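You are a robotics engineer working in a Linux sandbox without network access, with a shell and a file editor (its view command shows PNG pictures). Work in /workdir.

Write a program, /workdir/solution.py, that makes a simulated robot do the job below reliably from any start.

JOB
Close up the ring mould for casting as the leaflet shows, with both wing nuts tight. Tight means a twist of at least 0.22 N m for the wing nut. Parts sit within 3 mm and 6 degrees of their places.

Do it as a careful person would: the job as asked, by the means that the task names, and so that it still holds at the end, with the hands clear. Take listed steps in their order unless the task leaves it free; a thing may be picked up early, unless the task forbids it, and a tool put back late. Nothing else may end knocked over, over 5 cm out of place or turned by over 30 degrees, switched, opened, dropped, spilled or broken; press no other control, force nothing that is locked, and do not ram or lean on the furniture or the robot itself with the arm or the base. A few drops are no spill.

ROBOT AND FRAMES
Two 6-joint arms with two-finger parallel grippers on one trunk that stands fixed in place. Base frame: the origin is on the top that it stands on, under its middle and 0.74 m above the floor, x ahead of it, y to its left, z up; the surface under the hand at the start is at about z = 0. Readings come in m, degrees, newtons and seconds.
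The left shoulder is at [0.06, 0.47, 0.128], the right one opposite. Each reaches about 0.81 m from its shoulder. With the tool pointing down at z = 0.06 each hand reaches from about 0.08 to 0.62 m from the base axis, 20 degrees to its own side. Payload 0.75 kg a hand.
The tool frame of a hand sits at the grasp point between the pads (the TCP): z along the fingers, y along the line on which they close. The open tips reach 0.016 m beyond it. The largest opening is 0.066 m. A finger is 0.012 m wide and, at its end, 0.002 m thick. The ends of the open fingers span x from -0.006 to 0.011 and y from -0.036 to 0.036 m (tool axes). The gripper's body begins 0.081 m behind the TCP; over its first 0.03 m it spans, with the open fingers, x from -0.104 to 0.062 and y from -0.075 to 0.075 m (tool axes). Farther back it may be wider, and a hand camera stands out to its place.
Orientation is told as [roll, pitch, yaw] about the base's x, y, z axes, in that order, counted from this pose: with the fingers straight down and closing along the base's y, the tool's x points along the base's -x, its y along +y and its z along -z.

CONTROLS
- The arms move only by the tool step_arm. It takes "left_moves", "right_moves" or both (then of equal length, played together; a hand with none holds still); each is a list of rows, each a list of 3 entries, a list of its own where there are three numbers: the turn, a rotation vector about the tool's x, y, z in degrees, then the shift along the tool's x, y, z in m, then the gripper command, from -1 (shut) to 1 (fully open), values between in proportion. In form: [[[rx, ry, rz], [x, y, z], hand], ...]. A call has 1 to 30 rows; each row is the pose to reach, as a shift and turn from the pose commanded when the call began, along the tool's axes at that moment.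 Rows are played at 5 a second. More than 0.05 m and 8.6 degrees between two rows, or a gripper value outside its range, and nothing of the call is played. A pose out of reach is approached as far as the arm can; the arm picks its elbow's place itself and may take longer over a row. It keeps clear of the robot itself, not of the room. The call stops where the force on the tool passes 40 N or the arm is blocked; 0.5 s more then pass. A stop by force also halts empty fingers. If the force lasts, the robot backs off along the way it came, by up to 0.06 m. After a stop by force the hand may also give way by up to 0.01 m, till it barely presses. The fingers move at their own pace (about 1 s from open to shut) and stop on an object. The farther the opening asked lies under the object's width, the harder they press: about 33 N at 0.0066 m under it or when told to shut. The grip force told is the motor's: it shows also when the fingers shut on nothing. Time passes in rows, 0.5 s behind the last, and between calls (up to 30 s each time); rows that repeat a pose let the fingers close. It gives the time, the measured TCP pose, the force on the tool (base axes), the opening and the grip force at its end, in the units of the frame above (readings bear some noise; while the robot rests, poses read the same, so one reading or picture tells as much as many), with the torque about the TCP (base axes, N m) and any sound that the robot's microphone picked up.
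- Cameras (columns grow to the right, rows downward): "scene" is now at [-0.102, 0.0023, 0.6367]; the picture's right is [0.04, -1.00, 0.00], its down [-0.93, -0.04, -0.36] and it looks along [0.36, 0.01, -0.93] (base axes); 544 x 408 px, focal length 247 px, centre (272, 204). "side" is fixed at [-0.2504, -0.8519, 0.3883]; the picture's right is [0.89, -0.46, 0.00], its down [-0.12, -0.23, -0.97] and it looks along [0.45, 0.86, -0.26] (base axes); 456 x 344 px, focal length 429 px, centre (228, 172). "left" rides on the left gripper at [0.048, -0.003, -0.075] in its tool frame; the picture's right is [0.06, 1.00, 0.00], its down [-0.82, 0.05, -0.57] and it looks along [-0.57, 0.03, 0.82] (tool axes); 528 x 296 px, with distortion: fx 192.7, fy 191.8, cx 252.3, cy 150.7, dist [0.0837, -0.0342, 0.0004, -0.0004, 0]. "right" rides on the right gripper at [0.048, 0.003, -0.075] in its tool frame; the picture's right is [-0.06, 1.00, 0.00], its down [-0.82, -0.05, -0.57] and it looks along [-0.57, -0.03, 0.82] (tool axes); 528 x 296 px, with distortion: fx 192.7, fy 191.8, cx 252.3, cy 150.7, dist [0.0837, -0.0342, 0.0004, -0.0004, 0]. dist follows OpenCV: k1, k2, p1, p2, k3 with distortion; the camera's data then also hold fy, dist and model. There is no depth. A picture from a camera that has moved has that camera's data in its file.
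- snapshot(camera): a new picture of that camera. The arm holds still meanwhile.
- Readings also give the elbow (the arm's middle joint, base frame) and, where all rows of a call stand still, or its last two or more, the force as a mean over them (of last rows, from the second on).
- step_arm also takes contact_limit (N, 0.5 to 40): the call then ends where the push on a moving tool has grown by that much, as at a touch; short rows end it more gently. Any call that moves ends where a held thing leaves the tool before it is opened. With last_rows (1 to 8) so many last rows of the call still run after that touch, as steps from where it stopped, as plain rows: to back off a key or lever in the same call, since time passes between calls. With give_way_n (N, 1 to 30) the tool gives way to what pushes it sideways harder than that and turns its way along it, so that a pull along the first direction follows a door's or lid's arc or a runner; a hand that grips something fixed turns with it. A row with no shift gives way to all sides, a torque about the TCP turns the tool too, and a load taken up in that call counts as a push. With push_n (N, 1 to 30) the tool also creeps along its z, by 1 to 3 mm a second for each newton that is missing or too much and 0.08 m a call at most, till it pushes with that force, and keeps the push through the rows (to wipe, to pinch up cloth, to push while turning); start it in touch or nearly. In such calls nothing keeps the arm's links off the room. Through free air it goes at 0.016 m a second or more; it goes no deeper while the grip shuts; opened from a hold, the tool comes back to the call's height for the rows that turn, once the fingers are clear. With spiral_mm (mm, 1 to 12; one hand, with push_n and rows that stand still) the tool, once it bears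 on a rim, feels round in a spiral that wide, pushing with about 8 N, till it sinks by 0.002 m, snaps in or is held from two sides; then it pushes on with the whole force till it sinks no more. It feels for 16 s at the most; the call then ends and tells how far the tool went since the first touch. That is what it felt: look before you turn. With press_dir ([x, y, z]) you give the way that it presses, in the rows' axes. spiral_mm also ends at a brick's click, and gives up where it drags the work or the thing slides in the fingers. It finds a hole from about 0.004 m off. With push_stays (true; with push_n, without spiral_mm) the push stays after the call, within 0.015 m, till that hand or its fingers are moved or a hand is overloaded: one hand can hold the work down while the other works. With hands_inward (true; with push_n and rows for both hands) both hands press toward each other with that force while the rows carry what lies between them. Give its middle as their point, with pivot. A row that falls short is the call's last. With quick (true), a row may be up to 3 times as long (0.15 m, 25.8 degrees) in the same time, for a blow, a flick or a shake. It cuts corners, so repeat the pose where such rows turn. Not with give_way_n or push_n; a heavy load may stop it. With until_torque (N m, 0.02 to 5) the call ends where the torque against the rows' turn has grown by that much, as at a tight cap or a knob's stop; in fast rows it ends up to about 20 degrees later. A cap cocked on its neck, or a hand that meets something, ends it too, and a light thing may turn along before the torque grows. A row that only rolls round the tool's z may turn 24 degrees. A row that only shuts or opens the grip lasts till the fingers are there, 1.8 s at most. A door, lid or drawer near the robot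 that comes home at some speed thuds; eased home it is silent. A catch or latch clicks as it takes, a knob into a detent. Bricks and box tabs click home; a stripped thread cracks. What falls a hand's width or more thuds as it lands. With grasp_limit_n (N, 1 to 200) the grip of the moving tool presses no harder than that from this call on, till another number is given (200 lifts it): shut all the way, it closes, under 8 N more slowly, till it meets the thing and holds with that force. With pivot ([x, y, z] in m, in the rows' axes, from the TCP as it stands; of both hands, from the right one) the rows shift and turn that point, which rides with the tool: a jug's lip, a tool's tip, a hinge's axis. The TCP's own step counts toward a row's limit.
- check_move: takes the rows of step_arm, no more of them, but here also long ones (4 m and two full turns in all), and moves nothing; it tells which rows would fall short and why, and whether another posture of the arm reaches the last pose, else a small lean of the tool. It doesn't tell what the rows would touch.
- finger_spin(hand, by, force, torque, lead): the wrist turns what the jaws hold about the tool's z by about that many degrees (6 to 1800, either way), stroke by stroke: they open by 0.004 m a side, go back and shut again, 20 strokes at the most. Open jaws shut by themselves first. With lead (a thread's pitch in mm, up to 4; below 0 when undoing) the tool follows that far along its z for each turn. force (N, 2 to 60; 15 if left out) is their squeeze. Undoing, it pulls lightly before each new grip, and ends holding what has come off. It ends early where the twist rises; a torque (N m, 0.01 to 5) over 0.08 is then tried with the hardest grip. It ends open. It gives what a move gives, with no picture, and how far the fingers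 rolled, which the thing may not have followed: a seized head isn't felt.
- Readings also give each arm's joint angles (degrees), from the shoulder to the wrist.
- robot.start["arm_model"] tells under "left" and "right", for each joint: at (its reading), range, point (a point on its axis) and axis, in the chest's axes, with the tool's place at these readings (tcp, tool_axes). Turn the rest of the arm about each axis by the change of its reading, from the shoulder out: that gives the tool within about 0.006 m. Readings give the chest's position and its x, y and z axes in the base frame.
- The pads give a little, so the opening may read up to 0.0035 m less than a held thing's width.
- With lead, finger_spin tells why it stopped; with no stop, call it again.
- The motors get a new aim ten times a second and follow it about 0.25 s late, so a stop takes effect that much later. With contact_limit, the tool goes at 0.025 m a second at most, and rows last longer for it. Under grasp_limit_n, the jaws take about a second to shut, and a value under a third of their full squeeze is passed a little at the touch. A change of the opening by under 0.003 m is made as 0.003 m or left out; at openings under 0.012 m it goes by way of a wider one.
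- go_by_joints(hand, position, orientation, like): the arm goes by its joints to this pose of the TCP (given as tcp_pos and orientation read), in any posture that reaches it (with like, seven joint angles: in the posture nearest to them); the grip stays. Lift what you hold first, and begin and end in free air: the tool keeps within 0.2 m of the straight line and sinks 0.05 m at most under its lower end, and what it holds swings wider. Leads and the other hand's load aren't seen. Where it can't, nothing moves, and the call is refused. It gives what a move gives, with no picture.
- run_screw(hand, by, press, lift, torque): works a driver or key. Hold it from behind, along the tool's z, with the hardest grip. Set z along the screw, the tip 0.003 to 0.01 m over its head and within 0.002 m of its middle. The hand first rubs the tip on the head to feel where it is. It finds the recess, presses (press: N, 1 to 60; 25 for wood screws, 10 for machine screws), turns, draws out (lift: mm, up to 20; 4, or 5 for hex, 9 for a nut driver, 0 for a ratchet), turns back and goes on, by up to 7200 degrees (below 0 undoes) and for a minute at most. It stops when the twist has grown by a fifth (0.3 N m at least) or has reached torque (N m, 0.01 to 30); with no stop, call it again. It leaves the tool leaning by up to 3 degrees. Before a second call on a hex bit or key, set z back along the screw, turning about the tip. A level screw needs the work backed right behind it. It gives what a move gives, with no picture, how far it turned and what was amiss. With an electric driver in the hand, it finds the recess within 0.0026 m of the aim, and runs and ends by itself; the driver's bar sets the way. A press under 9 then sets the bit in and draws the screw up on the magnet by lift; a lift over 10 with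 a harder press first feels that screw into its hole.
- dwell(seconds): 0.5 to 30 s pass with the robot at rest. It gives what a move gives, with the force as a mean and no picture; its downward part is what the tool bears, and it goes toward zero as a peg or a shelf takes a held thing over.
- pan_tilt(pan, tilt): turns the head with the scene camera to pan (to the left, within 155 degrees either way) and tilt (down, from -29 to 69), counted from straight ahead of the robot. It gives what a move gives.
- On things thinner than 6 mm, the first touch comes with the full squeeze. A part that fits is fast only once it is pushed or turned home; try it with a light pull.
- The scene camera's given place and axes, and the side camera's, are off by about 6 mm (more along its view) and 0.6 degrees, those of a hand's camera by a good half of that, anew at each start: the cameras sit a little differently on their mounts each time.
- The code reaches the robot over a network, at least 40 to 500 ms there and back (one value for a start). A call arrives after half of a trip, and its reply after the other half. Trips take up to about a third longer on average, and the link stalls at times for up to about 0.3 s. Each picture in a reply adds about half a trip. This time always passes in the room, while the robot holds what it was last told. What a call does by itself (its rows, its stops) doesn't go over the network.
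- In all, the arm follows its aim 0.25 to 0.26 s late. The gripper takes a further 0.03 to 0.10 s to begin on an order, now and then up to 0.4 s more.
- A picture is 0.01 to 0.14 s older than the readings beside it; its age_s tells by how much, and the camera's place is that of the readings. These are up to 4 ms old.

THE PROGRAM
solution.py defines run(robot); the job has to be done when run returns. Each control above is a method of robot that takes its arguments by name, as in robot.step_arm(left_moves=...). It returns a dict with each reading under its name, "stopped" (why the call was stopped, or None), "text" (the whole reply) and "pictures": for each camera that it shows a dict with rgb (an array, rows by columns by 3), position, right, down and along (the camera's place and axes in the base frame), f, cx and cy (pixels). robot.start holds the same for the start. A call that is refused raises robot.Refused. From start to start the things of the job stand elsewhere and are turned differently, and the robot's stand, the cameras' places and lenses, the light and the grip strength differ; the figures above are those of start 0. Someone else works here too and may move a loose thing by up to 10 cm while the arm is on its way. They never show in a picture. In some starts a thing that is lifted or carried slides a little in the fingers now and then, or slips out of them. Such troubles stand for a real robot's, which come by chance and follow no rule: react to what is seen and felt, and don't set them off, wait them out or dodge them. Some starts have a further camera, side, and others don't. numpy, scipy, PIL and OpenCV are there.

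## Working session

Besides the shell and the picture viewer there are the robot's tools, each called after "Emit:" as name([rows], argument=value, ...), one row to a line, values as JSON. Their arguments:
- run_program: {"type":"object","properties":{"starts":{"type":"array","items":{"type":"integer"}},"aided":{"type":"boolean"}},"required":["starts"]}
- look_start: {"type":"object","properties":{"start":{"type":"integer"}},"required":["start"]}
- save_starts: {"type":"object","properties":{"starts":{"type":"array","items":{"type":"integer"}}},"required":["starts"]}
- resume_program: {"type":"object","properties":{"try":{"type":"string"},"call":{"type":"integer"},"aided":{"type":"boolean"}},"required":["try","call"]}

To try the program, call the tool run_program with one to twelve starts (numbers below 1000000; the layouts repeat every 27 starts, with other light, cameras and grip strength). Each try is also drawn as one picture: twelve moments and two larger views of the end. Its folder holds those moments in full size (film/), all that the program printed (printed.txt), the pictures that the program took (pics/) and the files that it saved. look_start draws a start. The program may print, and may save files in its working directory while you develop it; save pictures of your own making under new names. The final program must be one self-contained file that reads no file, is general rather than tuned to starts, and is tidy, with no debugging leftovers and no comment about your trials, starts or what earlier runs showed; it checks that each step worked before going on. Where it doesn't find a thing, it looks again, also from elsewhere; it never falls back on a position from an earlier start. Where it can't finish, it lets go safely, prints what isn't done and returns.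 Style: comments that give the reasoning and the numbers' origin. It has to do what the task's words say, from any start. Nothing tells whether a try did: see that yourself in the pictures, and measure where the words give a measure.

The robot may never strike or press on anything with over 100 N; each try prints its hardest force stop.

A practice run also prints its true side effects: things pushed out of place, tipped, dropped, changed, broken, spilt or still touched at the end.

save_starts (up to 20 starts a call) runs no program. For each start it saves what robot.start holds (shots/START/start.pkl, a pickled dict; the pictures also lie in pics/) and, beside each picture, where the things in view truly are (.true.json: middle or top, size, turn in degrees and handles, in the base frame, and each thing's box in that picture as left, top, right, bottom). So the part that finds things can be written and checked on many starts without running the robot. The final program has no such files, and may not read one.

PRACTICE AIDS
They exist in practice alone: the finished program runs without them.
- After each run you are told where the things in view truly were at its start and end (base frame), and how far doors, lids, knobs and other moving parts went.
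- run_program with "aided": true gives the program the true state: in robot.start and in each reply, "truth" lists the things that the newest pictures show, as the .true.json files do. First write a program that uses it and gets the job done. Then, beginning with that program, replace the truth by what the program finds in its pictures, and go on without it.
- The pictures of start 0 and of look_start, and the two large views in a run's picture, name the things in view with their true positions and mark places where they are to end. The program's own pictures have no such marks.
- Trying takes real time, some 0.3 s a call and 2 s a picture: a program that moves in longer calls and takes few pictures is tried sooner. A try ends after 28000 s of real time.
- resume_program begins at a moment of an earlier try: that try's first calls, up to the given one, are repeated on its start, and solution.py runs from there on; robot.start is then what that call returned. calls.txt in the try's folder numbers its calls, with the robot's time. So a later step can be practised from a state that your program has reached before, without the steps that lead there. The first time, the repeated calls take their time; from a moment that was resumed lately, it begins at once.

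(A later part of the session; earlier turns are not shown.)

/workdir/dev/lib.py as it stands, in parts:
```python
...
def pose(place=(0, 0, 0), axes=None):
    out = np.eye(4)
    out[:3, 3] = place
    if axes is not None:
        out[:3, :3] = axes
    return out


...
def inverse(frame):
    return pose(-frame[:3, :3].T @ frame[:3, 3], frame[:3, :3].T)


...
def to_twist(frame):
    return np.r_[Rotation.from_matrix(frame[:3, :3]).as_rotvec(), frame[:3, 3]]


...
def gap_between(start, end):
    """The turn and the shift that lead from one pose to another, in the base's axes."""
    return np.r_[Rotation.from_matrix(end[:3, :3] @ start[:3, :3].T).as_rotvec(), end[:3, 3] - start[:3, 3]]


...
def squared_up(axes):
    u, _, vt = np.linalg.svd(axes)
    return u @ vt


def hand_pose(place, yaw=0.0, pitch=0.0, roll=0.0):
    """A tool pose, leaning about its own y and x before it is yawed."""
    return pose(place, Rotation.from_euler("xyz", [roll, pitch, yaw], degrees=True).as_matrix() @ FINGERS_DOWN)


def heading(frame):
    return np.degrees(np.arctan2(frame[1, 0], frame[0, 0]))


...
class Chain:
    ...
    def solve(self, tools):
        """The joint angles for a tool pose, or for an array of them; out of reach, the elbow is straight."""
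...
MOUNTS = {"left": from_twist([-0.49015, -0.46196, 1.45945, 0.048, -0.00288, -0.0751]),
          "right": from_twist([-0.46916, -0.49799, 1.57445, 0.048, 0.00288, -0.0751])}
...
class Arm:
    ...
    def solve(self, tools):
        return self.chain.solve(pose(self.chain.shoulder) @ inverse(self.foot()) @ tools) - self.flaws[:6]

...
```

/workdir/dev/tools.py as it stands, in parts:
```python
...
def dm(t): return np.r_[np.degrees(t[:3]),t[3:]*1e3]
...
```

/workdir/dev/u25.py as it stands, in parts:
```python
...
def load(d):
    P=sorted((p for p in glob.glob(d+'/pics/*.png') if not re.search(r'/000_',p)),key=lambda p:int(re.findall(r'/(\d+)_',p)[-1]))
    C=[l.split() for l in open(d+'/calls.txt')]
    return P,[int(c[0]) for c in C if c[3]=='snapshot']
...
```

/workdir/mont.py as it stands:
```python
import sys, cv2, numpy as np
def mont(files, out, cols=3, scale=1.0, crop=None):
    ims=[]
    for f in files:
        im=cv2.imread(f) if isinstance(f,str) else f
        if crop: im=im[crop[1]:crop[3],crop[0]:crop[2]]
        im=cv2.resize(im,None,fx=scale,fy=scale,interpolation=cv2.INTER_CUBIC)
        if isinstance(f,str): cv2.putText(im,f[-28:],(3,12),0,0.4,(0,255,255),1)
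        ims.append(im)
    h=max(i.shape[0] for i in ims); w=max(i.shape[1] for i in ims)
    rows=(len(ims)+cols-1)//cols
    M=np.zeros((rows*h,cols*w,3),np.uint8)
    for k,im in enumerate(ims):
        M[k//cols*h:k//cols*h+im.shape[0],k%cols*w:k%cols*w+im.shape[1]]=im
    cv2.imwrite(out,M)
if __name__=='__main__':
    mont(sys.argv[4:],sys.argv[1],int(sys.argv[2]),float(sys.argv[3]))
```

```bash
cd /workdir && cat > dev/w6.py <<'E'
from tools import *
import json
def cam(p): return pose(p['position'],squared_up(np.c_[p['right'],p['down'],p['along']]))
def tool(R,side): r,pi,y=R[side+'_orientation'];return hand_pose(R[side+'_tcp_pos'],y,pi,r)
def gaps(d):
    S,L=pickle.load(open(d+'/log.pkl','rb'));L=[x for x in L if not isinstance(x[2],str)];G={'left':[],'right':[]};last=S
    for i,(n,k,r) in enumerate(L):
        if n=='snapshot' and k['camera'] in G:
            f=glob.glob(d+'/pics/%03d_%s.json'%(i+OFF,k['camera']))
            if f: s=k['camera'];G[s].append(dm(to_twist(inverse(MOUNTS[s])@inverse(tool(last,s))@cam(json.load(open(f[0]))))))
        elif 'left_tcp_pos' in r: last=r
    return S,G
OFF=2
if __name__=='__main__':
  for d in sorted(glob.glob('runs/0[34]*')):
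    if not os.path.exists(d+'/log.pkl') or int(d[5:8])<37 or d[5:8]=='040': continue
    S,G=gaps(d)
    for s,g in G.items():
        if g: print(d[5:],s[0],len(g),'median',np.median(g,0),'mad',1.48*np.median(np.abs(g-np.median(g,0)),0)[2:],'first4',np.median(g[:4],0)[3:],'start',dm(to_twist(inverse(MOUNTS[s])@inverse(tool(S,s))@cam(S['pictures'][s])))[3:])
E
python3 dev/w6.py 2>&1 | cut -c1-200; ls runs/045_start2724/pics | grep json | head -20; sed -n 1,14p runs/045_start2724/calls.txt | cut -c1-150
```

```text
037_start12 l 3 median [ -0.41  -8.56  12.17  57.9    5.55 -41.47] mad [ 15.5  166.95  10.97  57.13] first4 [ 57.9    5.55 -41.47] start [-0.16 -0.25 -0.48]
037_start12 r 5 median [  -1.6     8.12  -13.3  -220.92   30.92   38.17] mad [ 61.54  14.25  63.51 120.98] first4 [-107.39   27.76   32.4 ] start [ 0.58 -0.17 -0.29]
037_start13 l 9 median [ -0.14 -12.21  18.64  54.55  30.65  17.64] mad [ 71.39 108.13 161.83  65.63] first4 [31.84 51.04  4.63] start [-0.22 -0.33 -0.53]
037_start13 r 1 median [ -0.28 -90.31 128.7   16.78  82.12  40.13] mad [0. 0. 0. 0.] first4 [16.78 82.12 40.13] start [ 0.46 -0.32 -0.04]
037_start26 l 7 median [  1.02 -37.63  52.79  47.43  80.43  58.47] mad [105.02  48.33 263.52 136.18] first4 [ 63.76 169.46  82.59] start [ 0.37  0.54 -0.01]
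037_start26 r 1 median [   5.19    0.69   -1.56 -248.55 -122.83 -236.1 ] mad [0. 0. 0. 0.] first4 [-248.55 -122.83 -236.1 ] start [-0.16  0.86  0.32]
037_start48 l 3 median [  -0.25  -11.64   16.37  -69.06 -171.54 -102.39] mad [10.24 96.1  86.82  3.84] first4 [ -69.06 -171.54 -102.39] start [0.42 0.06 0.11]
037_start48 r 3 median [ -0.1   42.44 -54.66 -24.85 -52.33  15.66] mad [ 33.02 168.27  40.14   6.11] first4 [-24.85 -52.33  15.66] start [0.33 0.25 0.24]
037_start58 l 2 median [ -6.49  38.46 -59.2   33.75  77.7    2.29] mad [ 55.66 317.63 311.81 123.1 ] first4 [33.75 77.7   2.29] start [0.29 0.88 0.84]
037_start58 r 6 median [  4.21  21.74 -27.69 -11.79 -20.06  31.25] mad [86.83 58.   79.66 34.  ] first4 [-11.79  17.43  21.83] start [-0.47  0.76  0.45]
037_start61 l 4 median [  0.09  42.74 -61.2   70.31  76.12  42.46] mad [ 91.87  28.27 109.39  43.75] first4 [70.31 76.12 42.46] start [0.9  0.09 0.02]
037_start61 r 7 median [  0.06   5.51  -8.79 -22.05  82.02  37.56] mad [102.84 125.25  70.95  40.96] first4 [-10.79  45.59  29.25] start [-0.28  0.62  0.4 ]
038_start1004 l 6 median [  0.27  -7.08   9.19  38.05  11.97 -34.07] mad [ 66.49  83.42 179.81  80.15] first4 [ 38.05  -6.36 -23.61] start [0.52 0.32 0.39]
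038_start1004 r 4 median [  0.19 -22.8   36.58 -12.86  61.35  17.33] mad [136.99  84.7   73.29  13.81] first4 [-12.86  61.35  17.33] start [ 0.05 -0.09  0.28]
038_start1026 l 5 median [ 0.41  0.46 -0.18 54.77  1.91  1.65] mad [ 81.47 139.67 152.03  92.62] first4 [44.45 53.27 32.94] start [ 0.3  -0.11  0.22]
038_start1026 r 3 median [  0.15  42.69 -55.34 -25.5   88.57  16.04] mad [33.44 34.79 58.4   3.87] first4 [-25.5   88.57  16.04] start [0.88 0.11 0.85]
038_start1027 l 4 median [ 0.59  0.17  0.07  3.1  23.95 27.64] mad [ 0.21 32.98 82.1  55.3 ] first4 [ 3.1  23.95 27.64] start [-0.18  0.44  0.26]
038_start1027 r 3 median [ -0.88  42.5  -48.52 -27.94  91.69  18.06] mad [43.74 32.27 54.86 12.03] first4 [-27.94  91.69  18.06] start [-0.26  0.34  0.22]
038_start1028 l 3 median [  -0.24   -0.59    0.16 -152.3   105.16   40.22] mad [148.92 205.46  41.08  38.32] first4 [-152.3   105.16   40.22] start [-0.01 -0.53 -0.42]
038_start1028 r 5 median [ -0.04  10.76 -14.21 -27.6  -57.81  12.02] mad [ 57.41  38.65 216.38  81.02] first4 [-15.71  15.29  12.73] start [ 0.14 -0.24 -0.08]
038_start1032 l 2 median [  -0.03  -36.3    52.48 -151.08  -22.17  -16.18] mad [1.83 2.77 7.47 5.2 ] first4 [-151.08  -22.17  -16.18] start [ 0.45  0.12 -0.45]
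038_start1032 r 6 median [ -0.48  39.31 -55.99 -12.28  84.79  42.09] mad [ 17.47 192.66  37.32  43.82] first4 [-12.28  86.31  42.09] start [0.78 0.11 0.04]
038_start1037 l 3 median [ -1.47  51.74 -74.17 177.38 -26.72 -27.6 ] mad [108.13  96.84  79.48  27.08] first4 [177.38 -26.72 -27.6 ] start [-0.07 -0.89 -0.43]
038_start1037 r 4 median [ -0.15 -12.53  22.46 -14.01  69.85  37.42] mad [129.46  47.19  58.23  26.37] first4 [-14.01  69.85  37.42] start [ 0.04 -0.71 -0.27]
039_start1029 l 3 median [  0.89  36.35 -61.15   9.04 -57.08 -39.64] mad [17.75 97.16 84.35 13.11] first4 [  9.04 -57.08 -39.64] start [-0.34 -0.13 -0.12]
039_start1029 r 4 median [ -1.1  -26.42  37.24  36.81  43.25  14.74] mad [ 60.18  89.83 206.76  32.52] first4 [36.81 43.25 14.74] start [-0.02 -0.22 -0.06]
039_start1034 l 3 median [ -1.17 -76.81 110.64  66.54  23.16   9.94] mad [ 14.28 165.73 187.59 145.64] first4 [66.54 23.16  9.94] start [ 0.31 -0.55 -0.29]
039_start1034 r 2 median [ -6.74 -10.73  36.3  -51.06 -40.44  28.03] mad [135.05 257.33  10.33  14.21] first4 [-51.06 -40.44  28.03] start [ 0.63 -0.3  -0.13]
039_start1037 l 5 median [ -3.65   0.13   0.29  56.82 -16.82   0.  ] mad [198.73 208.72  33.    37.43] first4 [216.96 -26.28 -10.4 ] start [-0.07 -0.89 -0.43]
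039_start1037 r 4 median [  0.04  22.36 -25.97 -14.24  80.27  20.48] mad [58.14 59.62 44.11 35.22] first4 [-14.24  80.27  20.48] start [ 0.04 -0.71 -0.27]
039_start1043 l 5 median [ -0.44  -6.93  13.12  44.65 -19.65 -14.5 ] mad [ 74.48  79.52 183.44 159.51] first4 [ 25.48 -81.62 -38.94] start [ 0.71 -0.   -0.19]
039_start1043 r 3 median [ -0.29  44.04 -51.48 -21.93  90.67  14.79] mad [39.03 23.96 55.78 10.79] first4 [-21.93  90.67  14.79] start [ 0.35  0.26 -0.01]
039_start1046 l 10 median [  0.22 -11.88  18.42 -81.98  34.91  42.59] mad [ 47.7  138.45 183.45 151.43] first4 [-26.69  -8.58   6.36] start [0.49 0.84 0.16]
039_start1046 r 3 median [  0.6    0.29   0.21 -22.22  89.2   11.7 ] mad [ 54.01 208.11  32.81  36.83] first4 [-22.22  89.2   11.7 ] start [-0.13  0.72  0.23]
039_start1049 l 4 median [  0.37 -25.56  28.98  60.99  -9.42  -9.67] mad [134.44  42.67 142.66  26.1 ] first4 [60.99 -9.42 -9.67] start [ 0.79 -0.08 -0.12]
039_start1049 r 1 median [ 13.68 -29.81  54.14 175.7  -15.29  12.36] mad [0. 0. 0. 0.] first4 [175.7  -15.29  12.36] start [0.37 0.17 0.2 ]
041_start1057 l 4 median [  2.18 -13.37  14.38  34.96  13.51   6.16] mad [132.17 146.15 129.99  94.94] first4 [34.96 13.51  6.16] start [0.05 0.66 0.16]
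041_start1057 r 2 median [ 12.1    3.12 -28.61  -0.55  38.51 -99.8 ] mad [ 52.56 217.85  14.88  71.  ] first4 [ -0.55  38.51 -99.8 ] start [-0.32  0.41  0.22]
041_start1060 r 1 median [ -23.1    45.91  -54.4  -217.97  -50.35   26.57] mad [0. 0. 0. 0.] first4 [-217.97  -50.35   26.57] start [0.19 0.48 0.43]
041_start1064 l 4 median [-0.45  4.21 -4.93 -0.78 22.96 71.31] mad [ 27.12 120.47  53.33  16.72] first4 [-0.78 22.96 71.31] start [ 0.51 -0.59 -0.09]
041_start1064 r 1 median [ -23.41   45.98  -52.97 -218.76  -59.66   23.39] mad [0. 0. 0. 0.] first4 [-218.76  -59.66   23.39] start [ 0.51 -0.1  -0.06]
041_start1070 l 6 median [-0.43  0.14  0.22 16.45 -7.38 31.63] mad [25.64 48.11 63.42 36.66] first4 [  2.82 -27.29  -1.15] start [ 0.17 -0.17 -0.29]
041_start1070 r 4 median [  1.06   9.63  -8.16 -23.51  16.35  16.95] mad [ 83.31  18.93 137.23  38.56] first4 [-23.51  16.35  16.95] start [ 0.93 -2.96 -0.17]
041_start1073 l 4 median [  0.32   4.17 -10.35 153.09  90.78  29.22] mad [ 66.86 121.23 164.6   54.49] first4 [153.09  90.78  29.22] start [0.49 0.4  0.2 ]
041_start1073 r 3 median [ -0.15 -33.16  47.09   5.39  88.62  11.6 ] mad [123.93  42.6   64.45  63.03] first4 [ 5.39 88.62 11.6 ] start [-0.03  0.55  0.  ]
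041_start1074 l 6 median [-0.06 -8.11 11.72 33.29 35.22 23.04] mad [ 52.87 166.02  66.01  49.36] first4 [-24.62  40.44  -9.26] start [-0.37  0.22  0.26]
042_start1060 l 2 median [ -1.05 -60.6   86.01 118.11 129.28  67.61] mad [ 70.92  40.18  91.98 160.77] first4 [118.11 129.28  67.61] start [ 0.91  0.2  -0.15]
042_start1060 r 3 median [-22.87  -0.08  -0.55  38.21 -50.34 -25.29] mad [ 79.84 159.57  18.62  64.37] first4 [ 38.21 -50.34 -25.29] start [0.19 0.48 0.43]
042_start1080 l 6 median [ -0.05 -31.01  44.07  32.22  65.84  39.57] mad [ 80.5  114.88  48.15  81.9 ] first4 [-36.16  49.85  20.65] start [-0.82  0.18 -0.07]
042_start1080 r 4 median [  0.44   1.7   -1.52  41.37  37.66 -25.24] mad [ 26.41 190.89 113.75 229.07] first4 [ 41.37  37.66 -25.24] start [-0.43 -0.36 -0.05]
042_start1081 l 2 median [ -3.32 -30.33  60.17 -50.18 -57.32  14.8 ] mad [ 89.72  64.85 127.46  89.35] first4 [-50.18 -57.32  14.8 ] start [0.3  0.48 0.06]
042_start1081 r 3 median [ -0.36  42.75 -48.68 -26.4   89.35  21.04] mad [43.29 26.73 56.06 21.88] first4 [-26.4   89.35  21.04] start [-0.04  0.33  0.21]
042_start1082 l 4 median [ -0.29 -35.48  51.53  85.52 -91.88 -35.76] mad [ 22.13  75.47 123.52  54.32] first4 [ 85.52 -91.88 -35.76] start [-0.21 -0.37  0.05]
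042_start1082 r 4 median [ -0.32 -24.17  39.36 -14.82 111.23  39.93] mad [137.1   66.45  49.91  35.32] first4 [-14.82 111.23  39.93] start [ 0.08 -0.41 -0.08]
042_start1083 l 5 median [-0.77 -4.46  5.59  7.62 77.84  9.63] mad [ 42.38 246.05 165.73  36.84] first4 [-26.1  133.83  -1.52] start [0.05 0.39 0.22]
042_start1083 r 2 median [  9.09 -50.37  95.34 230.66  39.15  53.62] mad [ 68.63 119.62  71.87  38.96] first4 [230.66  39.15  53.62] start [0.13 0.28 0.67]
042_start1087 r 12 median [ -0.53  22.24 -31.48 -11.04  18.15  16.91] mad [ 71.07 153.68 124.53  91.8 ] first4 [-55.05  18.26  44.09] start [ 0.45 -0.16 -0.15]
045_start2709 l 2 median [  0.6   45.42 -58.48  -4.79 -59.55 -17.1 ] mad [131.14 189.78  71.1    6.34] first4 [ -4.79 -59.55 -17.1 ] start [ 0.65 -0.01 -0.41]
045_start2709 r 2 median [  -7.8    45.93  -67.16 -122.03   20.54   17.52] mad [ 15.15 153.93 103.16  10.47] first4 [-122.03   20.54   17.52] start [ 0.74  0.07 -0.24]
045_start2724 l 4 median [  0.29  17.38 -29.79   5.73 120.73  45.46] mad [ 44.77  46.17 132.47 107.55] first4 [  5.73 120.73  45.46] start [ 0.72 -0.01 -0.16]
045_start2724 r 12 median [  0.14  41.59 -62.1    4.09  36.53  52.11] mad [ 72.94 129.04  67.64 157.63] first4 [-10.54  65.17  63.87] start [ 0.56 -2.35  0.19]
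045_start2725 l 1 median [ -0.12   1.21  -1.6  -86.79  53.06  39.64] mad [0. 0. 0. 0.] first4 [-86.79  53.06  39.64] start [-0.36  0.42  0.1 ]
045_start2725 r 4 median [  0.69  41.62 -55.39 -50.18  23.22  17.43] mad [ 17.23  55.73 127.32  36.85] first4 [-50.18  23.22  17.43] start [-0.59 -0.06  0.07]
000_left.json
000_right.json
000_scene.json
000_side.json
009_scene.json
012_right.json
014_right.json
017_right.json
021_right.json
025_left.json
028_left.json
030_left.json
034_left.json
040_right.json
043_right.json
047_left.json
051_right.json
055_left.json
064_left.json
067_left.json
1 1.1 s go_by_joints
2 2.6 s step_arm
3 4.0 s step_arm
4 4.9 s go_by_joints
5 8.3 s step_arm
6 11.5 s step_arm
7 12.8 s pan_tilt
8 12.9 s snapshot
9 19.8 s step_arm
10 19.9 s snapshot
11 24.3 s step_arm
12 24.4 s snapshot
13 29.2 s step_arm
14 29.2 s snapshot
```

```bash
cd /workdir && python3 - <<'E'
s=open('dev/w6.py').read()
s=s.replace("""    for i,(n,k,r) in enumerate(L):
        if n=='snapshot' and k['camera'] in G:
            f=glob.glob(d+'/pics/%03d_%s.json'%(i+OFF,k['camera']))
""","""    F={s:sorted(glob.glob(d+'/pics/*_%s.json'%s),key=lambda p:int(os.path.basename(p).split('_')[0]))[1:] for s in G}
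    for i,(n,k,r) in enumerate(L):
        if n=='snapshot' and k['camera'] in G:
            f=F[k['camera']][len(G[k['camera']]):][:1]
""")
open('dev/w6.py','w').write(s)
E
python3 dev/w6.py 2>&1 | cut -c1-200
```

```text
037_start12 l 34 median [ 0.06 -0.07 -0.07 -0.23 -0.14 -0.01] mad [0.09 0.28 0.27 0.23] first4 [-0.21 -0.27  0.02] start [-0.16 -0.25 -0.48]
037_start12 r 40 median [-0.04  0.05  0.   -0.01  0.18  0.2 ] mad [0.06 0.42 0.31 0.3 ] first4 [ 0.28 -0.03  0.14] start [ 0.58 -0.17 -0.29]
037_start13 l 59 median [ 0.02 -0.07  0.12 -0.29 -0.05 -0.16] mad [0.04 0.54 0.42 0.3 ] first4 [-0.63 -0.05 -0.25] start [-0.22 -0.33 -0.53]
037_start13 r 34 median [ 0.   -0.09  0.12  0.48  0.21 -0.05] mad [0.04 0.28 0.49 0.45] first4 [ 0.6  -0.05 -0.27] start [ 0.46 -0.32 -0.04]
037_start26 l 63 median [ 0.02  0.01  0.01  0.15  0.12 -0.05] mad [0.03 0.65 0.49 0.41] first4 [ 0.59  0.12 -0.19] start [ 0.37  0.54 -0.01]
037_start26 r 29 median [ 0.03 -0.01 -0.03 -0.48  0.07 -0.21] mad [0.04 0.42 0.53 0.37] first4 [-0.44  0.24 -0.05] start [-0.16  0.86  0.32]
037_start48 l 51 median [-0.01  0.01 -0.    0.2  -0.18 -0.13] mad [0.04 0.51 0.39 0.33] first4 [ 0.16 -0.07 -0.21] start [0.42 0.06 0.11]
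037_start48 r 19 median [ 0.03  0.02 -0.01 -0.28  0.21  0.07] mad [0.03 0.36 0.34 0.42] first4 [-0.07  0.32  0.22] start [0.33 0.25 0.24]
037_start58 l 33 median [ 0.08 -0.04  0.01  0.56  0.22  0.84] mad [0.07 0.43 0.55 0.3 ] first4 [0.59 0.22 0.76] start [0.29 0.88 0.84]
037_start58 r 38 median [ 0.05  0.01  0.03 -0.04  0.27 -0.13] mad [0.04 0.47 0.59 0.37] first4 [-0.5   0.07 -0.13] start [-0.47  0.76  0.45]
037_start61 l 30 median [-0.03 -0.06  0.04  0.38  0.07 -0.17] mad [0.06 0.42 0.52 0.39] first4 [ 0.17 -0.05 -0.22] start [0.9  0.09 0.02]
037_start61 r 44 median [ 0.05 -0.05  0.03 -0.46  0.34  0.03] mad [0.06 0.35 0.35 0.35] first4 [-0.25  0.6   0.06] start [-0.28  0.62  0.4 ]
038_start1004 l 63 median [-0.    0.04  0.02  0.29  0.26  0.07] mad [0.04 0.44 0.39 0.33] first4 [ 0.51  0.04 -0.12] start [0.52 0.32 0.39]
038_start1004 r 39 median [ 0.03 -0.04 -0.02 -0.12 -0.91 -0.21] mad [0.05 0.3  0.46 0.43] first4 [-0.51 -0.28  0.06] start [ 0.05 -0.09  0.28]
038_start1026 l 55 median [ 0.05  0.07 -0.07 -0.09 -0.06 -0.03] mad [0.03 0.71 0.34 0.24] first4 [ 0.15 -0.08 -0.26] start [ 0.3  -0.11  0.22]
038_start1026 r 23 median [-0.    0.05 -0.07 -0.16  0.14  0.7 ] mad [0.04 0.53 0.31 0.21] first4 [-0.04  0.34  0.73] start [0.88 0.11 0.85]
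038_start1027 l 51 median [-0.01 -0.03  0.06  0.08  0.3   0.14] mad [0.03 0.44 0.3  0.26] first4 [0.29 0.1  0.12] start [-0.18  0.44  0.26]
038_start1027 r 20 median [ 0.01 -0.04  0.04 -0.13 -0.27 -0.16] mad [0.03 0.38 0.33 0.17] first4 [-0.31 -0.1  -0.29] start [-0.26  0.34  0.22]
038_start1028 l 49 median [ 0.   -0.04  0.07  0.19 -0.28 -0.11] mad [0.05 0.57 0.29 0.25] first4 [-0.18 -0.04 -0.12] start [-0.01 -0.53 -0.42]
038_start1028 r 26 median [ 0.01 -0.09  0.06  0.23  0.38  0.22] mad [0.03 0.48 0.35 0.28] first4 [0.48 0.11 0.11] start [ 0.14 -0.24 -0.08]
038_start1032 l 40 median [ 0.04  0.07 -0.05 -0.22 -0.11 -0.1 ] mad [0.04 0.44 0.5  0.28] first4 [ 0.03 -0.25 -0.13] start [ 0.45  0.12 -0.45]
038_start1032 r 35 median [-0.01  0.06 -0.08  0.09  0.13  0.1 ] mad [0.04 0.52 0.41 0.28] first4 [0.19 0.37 0.14] start [0.78 0.11 0.04]
038_start1037 l 79 median [ 0.    0.04 -0.01  0.2  -0.36 -0.24] mad [0.04 0.31 0.33 0.29] first4 [-0.45 -0.12  0.11] start [-0.07 -0.89 -0.43]
038_start1037 r 24 median [-0.    0.   -0.01  0.19  0.22  0.07] mad [0.02 0.53 0.35 0.36] first4 [ 0.56 -0.02 -0.05] start [ 0.04 -0.71 -0.27]
039_start1029 l 37 median [ 0.04  0.09 -0.01 -0.13  0.03  0.17] mad [0.06 0.36 0.39 0.29] first4 [-0.18  0.09  0.15] start [-0.34 -0.13 -0.12]
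039_start1029 r 33 median [-0.06  0.03 -0.05 -0.01 -0.13 -0.01] mad [0.06 0.38 0.18 0.29] first4 [ 0.02 -0.09  0.03] start [-0.02 -0.22 -0.06]
039_start1034 l 39 median [ 0.01 -0.04  0.07  0.18 -0.06 -0.2 ] mad [0.03 0.47 0.45 0.27] first4 [-0.06 -0.31 -0.14] start [ 0.31 -0.55 -0.29]
039_start1034 r 32 median [ 0.   -0.06  0.06  0.31  0.15  0.1 ] mad [0.04 0.24 0.59 0.46] first4 [0.2  0.36 0.06] start [ 0.63 -0.3  -0.13]
039_start1037 l 40 median [ 0.03  0.03 -0.01 -0.13 -0.29 -0.03] mad [0.03 0.59 0.39 0.4 ] first4 [-0.38 -0.02  0.12] start [-0.07 -0.89 -0.43]
039_start1037 r 35 median [ 0.01  0.01 -0.03 -0.04  0.04  0.04] mad [0.04 0.64 0.53 0.43] first4 [ 0.48  0.   -0.12] start [ 0.04 -0.71 -0.27]
039_start1043 l 64 median [ 0.03  0.03 -0.03 -0.19 -0.01 -0.01] mad [0.04 0.59 0.39 0.26] first4 [ 0.1  -0.1  -0.15] start [ 0.71 -0.   -0.19]
039_start1043 r 25 median [ 0.01 -0.02 -0.05 -0.41  0.22 -0.04] mad [0.04 0.35 0.41 0.3 ] first4 [0.02 0.43 0.12] start [ 0.35  0.26 -0.01]
039_start1046 l 65 median [ 0.02 -0.01  0.01  0.1  -0.24 -0.23] mad [0.04 0.48 0.49 0.34] first4 [ 0.33  0.07 -0.21] start [0.49 0.84 0.16]
039_start1046 r 36 median [ 0.01  0.    0.01 -0.32  0.2  -0.01] mad [0.05 0.34 0.44 0.4 ] first4 [-0.31  0.36  0.17] start [-0.13  0.72  0.23]
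039_start1049 l 44 median [ 0.    0.    0.03  0.1  -0.15  0.03] mad [0.05 0.5  0.21 0.28] first4 [ 0.26 -0.27 -0.01] start [ 0.79 -0.08 -0.12]
039_start1049 r 32 median [-0.02 -0.04 -0.    0.18  0.13  0.15] mad [0.04 0.37 0.28 0.21] first4 [0.11 0.15 0.19] start [0.37 0.17 0.2 ]
041_start1057 l 35 median [-0.05  0.06  0.03  0.12  0.01 -0.05] mad [0.07 0.68 0.74 0.42] first4 [0.64 0.08 0.09] start [0.05 0.66 0.16]
041_start1057 r 40 median [-0.1  -0.05 -0.03 -0.25 -0.08 -0.06] mad [0.06 0.32 0.49 0.44] first4 [-0.37 -0.03 -0.06] start [-0.32  0.41  0.22]
041_start1060 l 15 median [ 0.03  0.05  0.   -0.18 -0.14 -0.12] mad [0.05 0.38 0.16 0.3 ] first4 [-0.07 -0.15 -0.21] start [ 0.91  0.2  -0.15]
041_start1060 r 8 median [-0.01  0.01 -0.02  0.06  0.36  0.17] mad [0.02 0.3  0.18 0.3 ] first4 [-0.05  0.38  0.25] start [0.19 0.48 0.43]
041_start1064 l 42 median [ 0.   -0.08  0.13 -0.08 -0.13 -0.11] mad [0.04 0.68 0.22 0.27] first4 [-0.25 -0.26 -0.09] start [ 0.51 -0.59 -0.09]
041_start1064 r 33 median [ 0.01 -0.08  0.14  0.14  0.01  0.01] mad [0.05 0.57 0.39 0.25] first4 [0.27 0.22 0.  ] start [ 0.51 -0.1  -0.06]
041_start1070 l 57 median [-0.01 -0.06  0.08 -0.07 -0.1  -0.2 ] mad [0.04 0.59 0.45 0.22] first4 [-0.23  0.05 -0.21] start [ 0.17 -0.17 -0.29]
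041_start1070 r 25 median [ 0.02 -0.02  0.08 -0.13 -2.44  0.06] mad [0.05 0.76 0.22 0.23] first4 [ 0.28 -2.44 -0.01] start [ 0.93 -2.96 -0.17]
041_start1073 l 49 median [ 0.01 -0.01  0.03  0.3  -0.03 -0.21] mad [0.04 0.48 0.69 0.38] first4 [0.39 0.19 0.11] start [0.49 0.4  0.2 ]
041_start1073 r 26 median [-0.   -0.01  0.01 -0.3   0.21  0.01] mad [0.03 0.6  0.4  0.3 ] first4 [-0.32  0.15  0.01] start [-0.03  0.55  0.  ]
041_start1074 l 55 median [ 0.02  0.02 -0.01  0.08  0.17  0.23] mad [0.03 0.37 0.19 0.24] first4 [-0.    0.13  0.18] start [-0.37  0.22  0.26]
041_start1074 r 18 median [ 0.02  0.   -0.04  0.06 -0.1  -0.11] mad [0.04 0.41 0.31 0.28] first4 [-0.13 -0.1  -0.18] start [-0.63  0.06  0.14]
042_start1060 l 39 median [ 0.05  0.03  0.01  0.16 -0.04 -0.13] mad [0.03 0.55 0.42 0.27] first4 [ 0.27  0.09 -0.24] start [ 0.91  0.2  -0.15]
042_start1060 r 47 median [ 0.   -0.   -0.03 -0.41  0.07  0.04] mad [0.04 0.38 0.38 0.34] first4 [0.04 0.28 0.15] start [0.19 0.48 0.43]
042_start1080 l 59 median [ 0.02  0.01  0.01 -0.17 -0.03 -0.04] mad [0.03 0.54 0.5  0.32] first4 [-0.19  0.16  0.11] start [-0.82  0.18 -0.07]
042_start1080 r 33 median [-0.   -0.    0.    0.49 -0.05 -0.05] mad [0.03 0.25 0.41 0.25] first4 [ 0.24 -0.4  -0.07] start [-0.43 -0.36 -0.05]
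042_start1081 l 49 median [ 0.05  0.01 -0.01  0.36 -0.   -0.07] mad [0.04 0.44 0.34 0.2 ] first4 [ 0.38 -0.03 -0.04] start [0.3  0.48 0.06]
042_start1081 r 22 median [ 0.01  0.02 -0.01 -0.15  0.23  0.09] mad [0.04 0.44 0.53 0.35] first4 [-0.35  0.28  0.11] start [-0.04  0.33  0.21]
042_start1082 l 48 median [ 0.01 -0.07  0.06 -0.38 -0.1   0.09] mad [0.04 0.29 0.29 0.28] first4 [-0.48 -0.2   0.07] start [-0.21 -0.37  0.05]
042_start1082 r 25 median [ 0.03 -0.05  0.08  0.15  0.    0.05] mad [0.04 0.48 0.22 0.44] first4 [ 0.13 -0.01 -0.03] start [ 0.08 -0.41 -0.08]
042_start1083 l 41 median [ 0.03  0.01  0.02  0.02 -0.08  0.04] mad [0.04 0.35 0.39 0.19] first4 [0.42 0.09 0.19] start [0.05 0.39 0.22]
042_start1083 r 34 median [-0.   -0.    0.02 -0.15  0.21  0.12] mad [0.04 0.27 0.33 0.32] first4 [-0.4   0.3   0.03] start [0.13 0.28 0.67]
042_start1087 l 37 median [ 0.02 -0.01 -0.   -0.22 -0.01 -0.04] mad [0.03 0.45 0.62 0.3 ] first4 [-0.3  -0.12 -0.15] start [ 0.23 -0.12  0.02]
042_start1087 r 62 median [-0.03 -0.01  0.   -0.08  0.26  0.12] mad [0.03 0.59 0.36 0.33] first4 [0.09 0.14 0.02] start [ 0.45 -0.16 -0.15]
045_start2709 l 44 median [-0.01 -0.    0.03  0.48 -0.03 -0.19] mad [0.03 0.55 0.34 0.28] first4 [ 0.08 -0.26 -0.24] start [ 0.65 -0.01 -0.41]
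045_start2709 r 20 median [-0.03 -0.03  0.01  0.31  0.22  0.02] mad [0.03 0.58 0.44 0.33] first4 [0.23 0.41 0.16] start [ 0.74  0.07 -0.24]
045_start2724 l 25 median [ 0.   -0.02  0.14 -0.08 -0.24 -0.24] mad [0.03 0.59 0.32 0.16] first4 [ 0.19 -0.25 -0.23] start [ 0.72 -0.01 -0.16]
045_start2724 r 90 median [ 0.03 -0.08  0.1  -0.29 -2.47 -0.04] mad [0.04 0.58 0.41 0.32] first4 [ 0.1  -2.06  0.24] start [ 0.56 -2.35  0.19]
045_start2725 l 42 median [-0.02  0.04  0.    0.02  0.23  0.15] mad [0.06 0.5  0.25 0.31] first4 [0.13 0.22 0.25] start [-0.36  0.42  0.1 ]
045_start2725 r 26 median [ 0.01 -0.01 -0.04 -0.18 -0.08 -0.11] mad [0.05 0.51 0.33 0.26] first4 [-0.09 -0.12 -0.01] start [-0.59 -0.06  0.07]
```

```bash
cd /workdir && cat > dev/w7.py <<'E'
from tools import *
import json
from w6 import cam,tool
def pairs(d):
    S,L=pickle.load(open(d+'/log.pkl','rb'));L=[x for x in L if not isinstance(x[2],str)];G={'left':[],'right':[]};last=S
    F={s:sorted(glob.glob(d+'/pics/*_%s.json'%s),key=lambda p:int(os.path.basename(p).split('_')[0]))[1:] for s in G}
    for i,(n,k,r) in enumerate(L):
        if n=='snapshot' and k['camera'] in G:
            s=k['camera'];f=F[s][len(G[s]):][:1]
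            if f: G[s].append((tool(last,s),cam(json.load(open(f[0]))),last))
        elif 'left_tcp_pos' in r: last=r
    return S,G
if __name__=='__main__':
  for d in sorted(glob.glob('runs/04[125]*')):
    S,G=pairs(d)
    for s,g in G.items():
        A=np.vstack([np.c_[(t@MOUNTS[s])[:3,:3],np.eye(3)] for t,c,_ in g]);b=np.concatenate([(c-t@MOUNTS[s])[:3,3] for t,c,_ in g])*1e3
        w=np.ones(len(b))
        for _ in range(5):
            x=np.linalg.solve(A.T@(A*w[:,None])+0.05*np.eye(6),A.T@(b*w));r=b-A@x;w=1/(1+(r/0.3)**2)
        r=r.reshape(-1,3);st=(cam(S['pictures'][s])-tool(S,s)@MOUNTS[s])[:3,3]*1e3
        print(d[5:],s[0],len(g),'mount',x[:3],'base',x[3:],'res mad',1.48*np.median(np.abs(r),0),'start',st)
  S,G=pairs('runs/045_start2709')
  for t,c,R in G['left']: print(R['t'],t[:3,3],'%4.0f'%heading(t),(c-t@MOUNTS['left'])[:3,3]*1e3,dm(gap_between(t@MOUNTS['left'],c))[:3],R['chest position'])
E
python3 dev/w7.py 2>&1 | cut -c1-200
```

```text
041_start1057 l 35 mount [ 0.05 -0.11  0.25] base [0.73 0.05 0.37] res mad [0.14 0.16 0.16] start [0.63 0.08 0.25]
041_start1057 r 40 mount [ 0.03 -0.56  0.42] base [ 0.51 -0.49  0.56] res mad [0.23 0.14 0.12] start [ 0.45 -0.34  0.05]
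041_start1060 l 15 mount [-0.04 -0.11  0.11] base [0.02 0.51 0.22] res mad [0.21 0.09 0.21] start [0.03 0.91 0.26]
041_start1060 r 8 mount [ 0.01 -0.08  0.22] base [0.42 0.36 0.25] res mad [0.14 0.05 0.07] start [ 0.65  0.15 -0.09]
041_start1064 l 42 mount [-0.02 -0.16  0.33] base [-0.49  0.25  0.37] res mad [0.14 0.12 0.23] start [-0.57  0.48 -0.25]
041_start1064 r 33 mount [ 0.01 -0.2   0.28] base [-0.2   0.54  0.36] res mad [0.13 0.1  0.16] start [-0.09  0.52 -0.02]
041_start1070 l 57 mount [-0.02 -0.1   0.13] base [-0.54  0.26  0.23] res mad [0.13 0.17 0.12] start [-0.31  0.15  0.15]
041_start1070 r 25 mount [-0.03 -2.84  0.09] base [-0.23  0.6   0.23] res mad [0.15 0.15 0.16] start [-2.48  1.05 -1.55]
041_start1073 l 49 mount [-0.01 -0.23  0.39] base [0.58 0.4  0.6 ] res mad [0.14 0.15 0.17] start [0.41 0.51 0.06]
041_start1073 r 26 mount [ 0.03  0.01 -0.02] base [ 0.71 -0.01  0.17] res mad [0.13 0.13 0.15] start [ 0.45 -0.05  0.31]
041_start1074 l 55 mount [-0.01 -0.18  0.41] base [ 0.37 -0.22  0.34] res mad [0.15 0.11 0.17] start [ 0.35 -0.35 -0.09]
041_start1074 r 18 mount [ 0.01  0.01 -0.02] base [ 0.05 -0.46 -0.07] res mad [0.13 0.08 0.17] start [ 0.09 -0.63 -0.08]
042_start1060 l 39 mount [-0.02 -0.32  0.52] base [0.11 0.6  0.67] res mad [0.16 0.11 0.19] start [0.03 0.91 0.26]
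042_start1060 r 47 mount [-0.02 -0.11  0.26] base [0.51 0.41 0.29] res mad [0.12 0.17 0.16] start [ 0.65  0.15 -0.09]
042_start1080 l 59 mount [ 0.02 -0.    0.04] base [-0.08 -0.6   0.03] res mad [0.15 0.12 0.19] start [ 0.15 -0.81  0.15]
042_start1080 r 33 mount [ 0.02 -0.15  0.26] base [-0.5  -0.36  0.29] res mad [0.13 0.19 0.21] start [-0.34 -0.42 -0.16]
042_start1081 l 49 mount [ 0.04 -0.15  0.27] base [0.42 0.41 0.37] res mad [0.17 0.2  0.13] start [0.42 0.32 0.22]
042_start1081 r 22 mount [-0.03 -0.32  0.45] base [ 0.65 -0.03  0.59] res mad [0.21 0.19 0.22] start [ 0.39 -0.06  0.01]
042_start1082 l 48 mount [-0.03 -0.06  0.13] base [-0.38 -0.34  0.09] res mad [0.16 0.19 0.18] start [-0.27 -0.22 -0.25]
042_start1082 r 25 mount [-0.02 -0.23  0.42] base [-0.48 -0.03  0.4 ] res mad [0.2  0.12 0.22] start [-0.38  0.1  -0.16]
042_start1083 l 41 mount [-0.06 -0.21  0.38] base [0.42 0.21 0.3 ] res mad [0.14 0.13 0.12] start [0.45 0.08 0.04]
042_start1083 r 34 mount [ 0.01 -0.26  0.49] base [ 0.47 -0.11  0.46] res mad [0.15 0.17 0.12] start [ 0.61  0.09 -0.39]
042_start1087 l 37 mount [-0.03 -0.26  0.4 ] base [-0.55  0.3   0.49] res mad [0.21 0.17 0.18] start [-0.1   0.23 -0.08]
042_start1087 r 62 mount [-0.02 -0.16  0.26] base [-0.17  0.58  0.38] res mad [0.16 0.14 0.17] start [-0.19  0.46  0.03]
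045_start2709 l 44 mount [ 0.05 -0.19  0.31] base [-0.43  0.6   0.51] res mad [0.13 0.18 0.15] start [-0.28  0.63  0.34]
045_start2709 r 20 mount [ 0.03 -0.1   0.14] base [0.17 0.73 0.3 ] res mad [0.1  0.13 0.17] start [-0.04  0.75  0.22]
045_start2724 l 25 mount [-0.08  0.07 -0.05] base [-0.1   0.62 -0.03] res mad [0.22 0.2  0.19] start [-0.14  0.71  0.14]
045_start2724 r 90 mount [ 0.01 -2.88  0.49] base [0.35 0.58 0.66] res mad [0.11 0.14 0.17] start [-1.79  0.66 -1.49]
045_start2725 l 42 mount [-0.03  0.09 -0.08] base [ 0.36 -0.42 -0.11] res mad [0.18 0.12 0.16] start [ 0.42 -0.34  0.15]
045_start2725 r 26 mount [-0.01 -0.03  0.11] base [ 0.02 -0.58  0.17] res mad [0.17 0.15 0.16] start [-0.04 -0.59 -0.09]
51.0 [0.23 0.25 0.14]   90 [-0.32  0.61 -0.34] [-0.   -0.1   0.01] [0.0001, 0.0, 0.128]
55.5 [0.24 0.08 0.15]  157 [-0.49  0.6   0.42] [ 0.03 -0.06  0.  ] [0.0001, 0.0, 0.128]
60.2 [0.22 0.05 0.12] -114 [-0.52  0.81  0.32] [-0.02 -0.03 -0.05] [0.0001, 0.0, 0.128]
67.7 [0.2 0.1 0.1]   86 [-0.5   0.21  0.09] [ 0.05 -0.06 -0.04] [0.0001, 0.0, 0.128]
78.9 [0.06 0.14 0.07]  115 [-0.63  0.46  0.01] [ 0.08 -0.12 -0.03] [0.0001, 0.0, 0.128]
87.8 [0.06 0.14 0.03]  115 [-0.37  0.34  0.28] [ 0.06 -0.07 -0.01] [0.0001, 0.0, 0.128]
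94.6 [0.24 0.13 0.07] -169 [-0.25  0.83  0.04] [ 0.01 -0.03 -0.  ] [0.0001, 0.0, 0.128]
110.9 [0.24 0.13 0.09] -169 [-0.26  0.42 -0.2 ] [ 0.01 -0.03 -0.  ] [0.0001, 0.0, 0.128]
113.9 [0.21 0.26 0.08] -140 [-0.48  0.49  0.21] [-0.03 -0.01 -0.06] [0.0001, 0.0, 0.128]
122.9 [0.2  0.26 0.03] -141 [-0.25  0.69  0.33] [-0.02 -0.01  0.  ] [0.0001, 0.0, 0.128]
133.4 [ 0.16 -0.03  0.06]   11 [-0.33  0.49  0.09] [ 0.05 -0.11 -0.  ] [0.0001, 0.0, 0.128]
159.0 [ 0.16 -0.03  0.08]   11 [-0.43  0.74  0.36] [ 0.02 -0.13 -0.  ] [0.0001, 0.0, 0.128]
162.8 [0.17 0.22 0.08]   23 [-0.26  0.39  0.08] [ 0.01 -0.1  -0.07] [0.0001, 0.0, 0.128]
171.2 [0.17 0.22 0.03]   22 [-0.42  0.71  0.04] [-0.01 -0.08 -0.01] [0.0001, 0.0, 0.128]
177.0 [0.23 0.02 0.06]   87 [-0.36  0.51  0.19] [-0.01 -0.12 -0.04] [0.0001, 0.0, 0.128]
191.0 [0.23 0.01 0.08]   86 [-0.44  0.76  0.2 ] [-0.   -0.05  0.  ] [0.0001, 0.0, 0.128]
194.7 [0.34 0.18 0.07]   54 [-0.2   0.68  0.22] [-0.05 -0.11 -0.05] [0.0001, 0.0, 0.128]
202.9 [0.35 0.19 0.03]   55 [-0.29  0.6   0.08] [-0.02 -0.12 -0.06] [0.0001, 0.0, 0.128]
207.8 [0.23 0.08 0.07]   88 [-0.53  0.92  0.08] [-0.02 -0.05  0.  ] [0.0001, 0.0, 0.128]
221.9 [0.23 0.07 0.09]   87 [-0.27  0.97  0.24] [-0.05 -0.05  0.03] [0.0001, 0.0, 0.128]
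226.9 [0.36 0.11 0.07]   14 [-0.44  0.63  0.16] [-0.   -0.06 -0.03] [0.0001, 0.0, 0.128]
234.7 [0.35 0.11 0.03]   15 [-0.51  0.26  0.01] [-0.01 -0.13 -0.02] [0.0001, 0.0, 0.128]
245.4 [0.18 0.09 0.06]  176 [-0.42  0.69  0.09] [ 0.04 -0.06  0.03] [0.0001, 0.0, 0.128]
269.3 [0.18 0.09 0.09]  176 [-0.17  0.77  0.33] [ 0.02 -0.11 -0.06] [0.0001, 0.0, 0.128]
276.3 [0.4  0.29 0.07]  -67 [-0.67  0.55  0.05] [-0.02 -0.1   0.  ] [0.0001, 0.0, 0.128]
284.6 [0.41 0.28 0.03]  -67 [-0.5   0.42  0.19] [-0.03 -0.06 -0.06] [0.0001, 0.0, 0.128]
293.8 [0.18 0.02 0.06]  177 [-0.57  0.65  0.15] [-0.01 -0.07 -0.02] [0.0001, 0.0, 0.128]
307.9 [0.19 0.02 0.08]  177 [-0.15  0.72  0.31] [-0.01 -0.04 -0.04] [0.0001, 0.0, 0.128]
371.7 [0.27 0.19 0.08] -110 [-0.33  0.67  0.23] [ 0.02 -0.05 -0.07] [0.0001, 0.0, 0.128]
380.2 [0.27 0.19 0.04] -110 [-0.59  0.62  0.04] [-0.02 -0.07 -0.07] [0.0001, 0.0, 0.128]
385.0 [0.2  0.05 0.11] -168 [-0.49  0.6   0.07] [ 0.03 -0.06 -0.  ] [0.0001, 0.0, 0.128]
407.1 [0.2  0.05 0.13] -168 [-0.19  0.82  0.26] [-0.03 -0.05 -0.01] [0.0001, 0.0, 0.128]
485.0 [0.06 0.1  0.05] -155 [-0.54  0.53  0.24] [-0.02 -0.07 -0.05] [0.0001, 0.0, 0.128]
493.1 [0.06 0.1  0.01] -155 [-0.34  0.69  0.16] [ 0.03 -0.04 -0.05] [0.0001, 0.0, 0.128]
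497.5 [0.21 0.13 0.11] -169 [-0.26  0.65  0.32] [-0.01 -0.04 -0.06] [0.0001, 0.0, 0.128]
499.2 [0.2  0.13 0.07] -169 [-0.4   0.87 -0.18] [ 0.01 -0.05 -0.04] [0.0001, 0.0, 0.128]
514.4 [0.2  0.13 0.1 ] -170 [-0.44  0.88 -0.02] [-0.   -0.1  -0.01] [0.0001, 0.0, 0.128]
579.5 [ 0.12 -0.    0.06] -159 [-0.28  0.68  0.29] [ 0.04 -0.01 -0.01] [0.0001, 0.0, 0.128]
587.3 [ 0.12 -0.    0.01] -160 [-0.54  0.49  0.26] [ 0.03 -0.06 -0.04] [0.0001, 0.0, 0.128]
592.5 [0.2  0.13 0.08] -161 [-0.58  0.69  0.3 ] [-0.05 -0.03 -0.06] [0.0001, 0.0, 0.128]
603.1 [0.2  0.13 0.06]   19 [-0.39  0.69 -0.06] [-0.02 -0.06 -0.02] [0.0001, 0.0, 0.128]
609.0 [0.2  0.13 0.11]   19 [-0.37  0.53  0.01] [-0.04 -0.08 -0.05] [0.0001, 0.0, 0.128]
757.9 [0.2  0.13 0.1 ] -161 [-0.44  0.48  0.09] [ 0.01 -0.1  -0.03] [0.0001, 0.0, 0.128]
877.0 [0.2  0.13 0.1 ]  155 [-0.31  0.65  0.1 ] [-0.03 -0.03 -0.03] [0.0001, 0.0, 0.128]
```

```bash
cd /workdir && cat > dev/w8.py <<'E'
from tools import *
from w7 import pairs
allr=[];alla=[]
for d in sorted(glob.glob('runs/03[789]*')+glob.glob('runs/04[125]*')):
    S,G=pairs(d)
    for s,g in G.items():
        A=np.vstack([np.c_[(t@MOUNTS[s])[:3,:3],np.eye(3)] for t,c,_ in g]);b=np.concatenate([(c-t@MOUNTS[s])[:3,3] for t,c,_ in g])*1e3
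        w=np.ones(len(b))
        for _ in range(5):
            x=np.linalg.solve(A.T@(A*w[:,None])+0.05*np.eye(6),A.T@(b*w));r=b-A@x;w=1/(1+(r/0.3)**2)
        r=r.reshape(-1,3);a=np.array([dm(gap_between(t@MOUNTS[s],c))[:3] for t,c,_ in g]);a-=np.median(a,0)
        allr.append(r);alla.append(a)
        for (t,c,R),ri,ai in zip(g,r,a):
            if norm(ri)>0.75 or norm(ai)>0.2: print(d[5:],s[0],R['t'],t[:3,3],ri,ai,R['stopped'])
r=np.vstack(allr);a=np.vstack(alla);print(len(r),r.std(0),a.std(0),np.percentile(norm(r,axis=1),[50,90,99,100]))
E
python3 dev/w8.py 2>&1 | cut -c1-200
```

```text
037_start12 l 1119.8 [0.19 0.08 0.1 ] [-0.02  0.04 -0.9 ] [0.03 0.04 0.06] None
037_start12 r 722.5 [0.18 0.07 0.09] [ 0.27 -0.26  0.93] [ 0.06 -0.02  0.  ] None
037_start26 r 95.8 [ 0.13 -0.25  0.17] [ 0.23 -0.11 -0.56] [-0.05 -0.01  0.3 ] None
038_start1037 l 1072.9 [0.19 0.12 0.08] [ 0.09 -0.17  1.06] [ 0.07  0.1  -0.04] None
041_start1073 r 416.5 [ 0.24 -0.34  0.08] [ 0.03 -0.07 -0.84] [-0.14  0.22  0.01] None
2606 [0.16 0.16 0.17] [0.03 0.03 0.03] [0.24 0.4  0.55 1.08]
```

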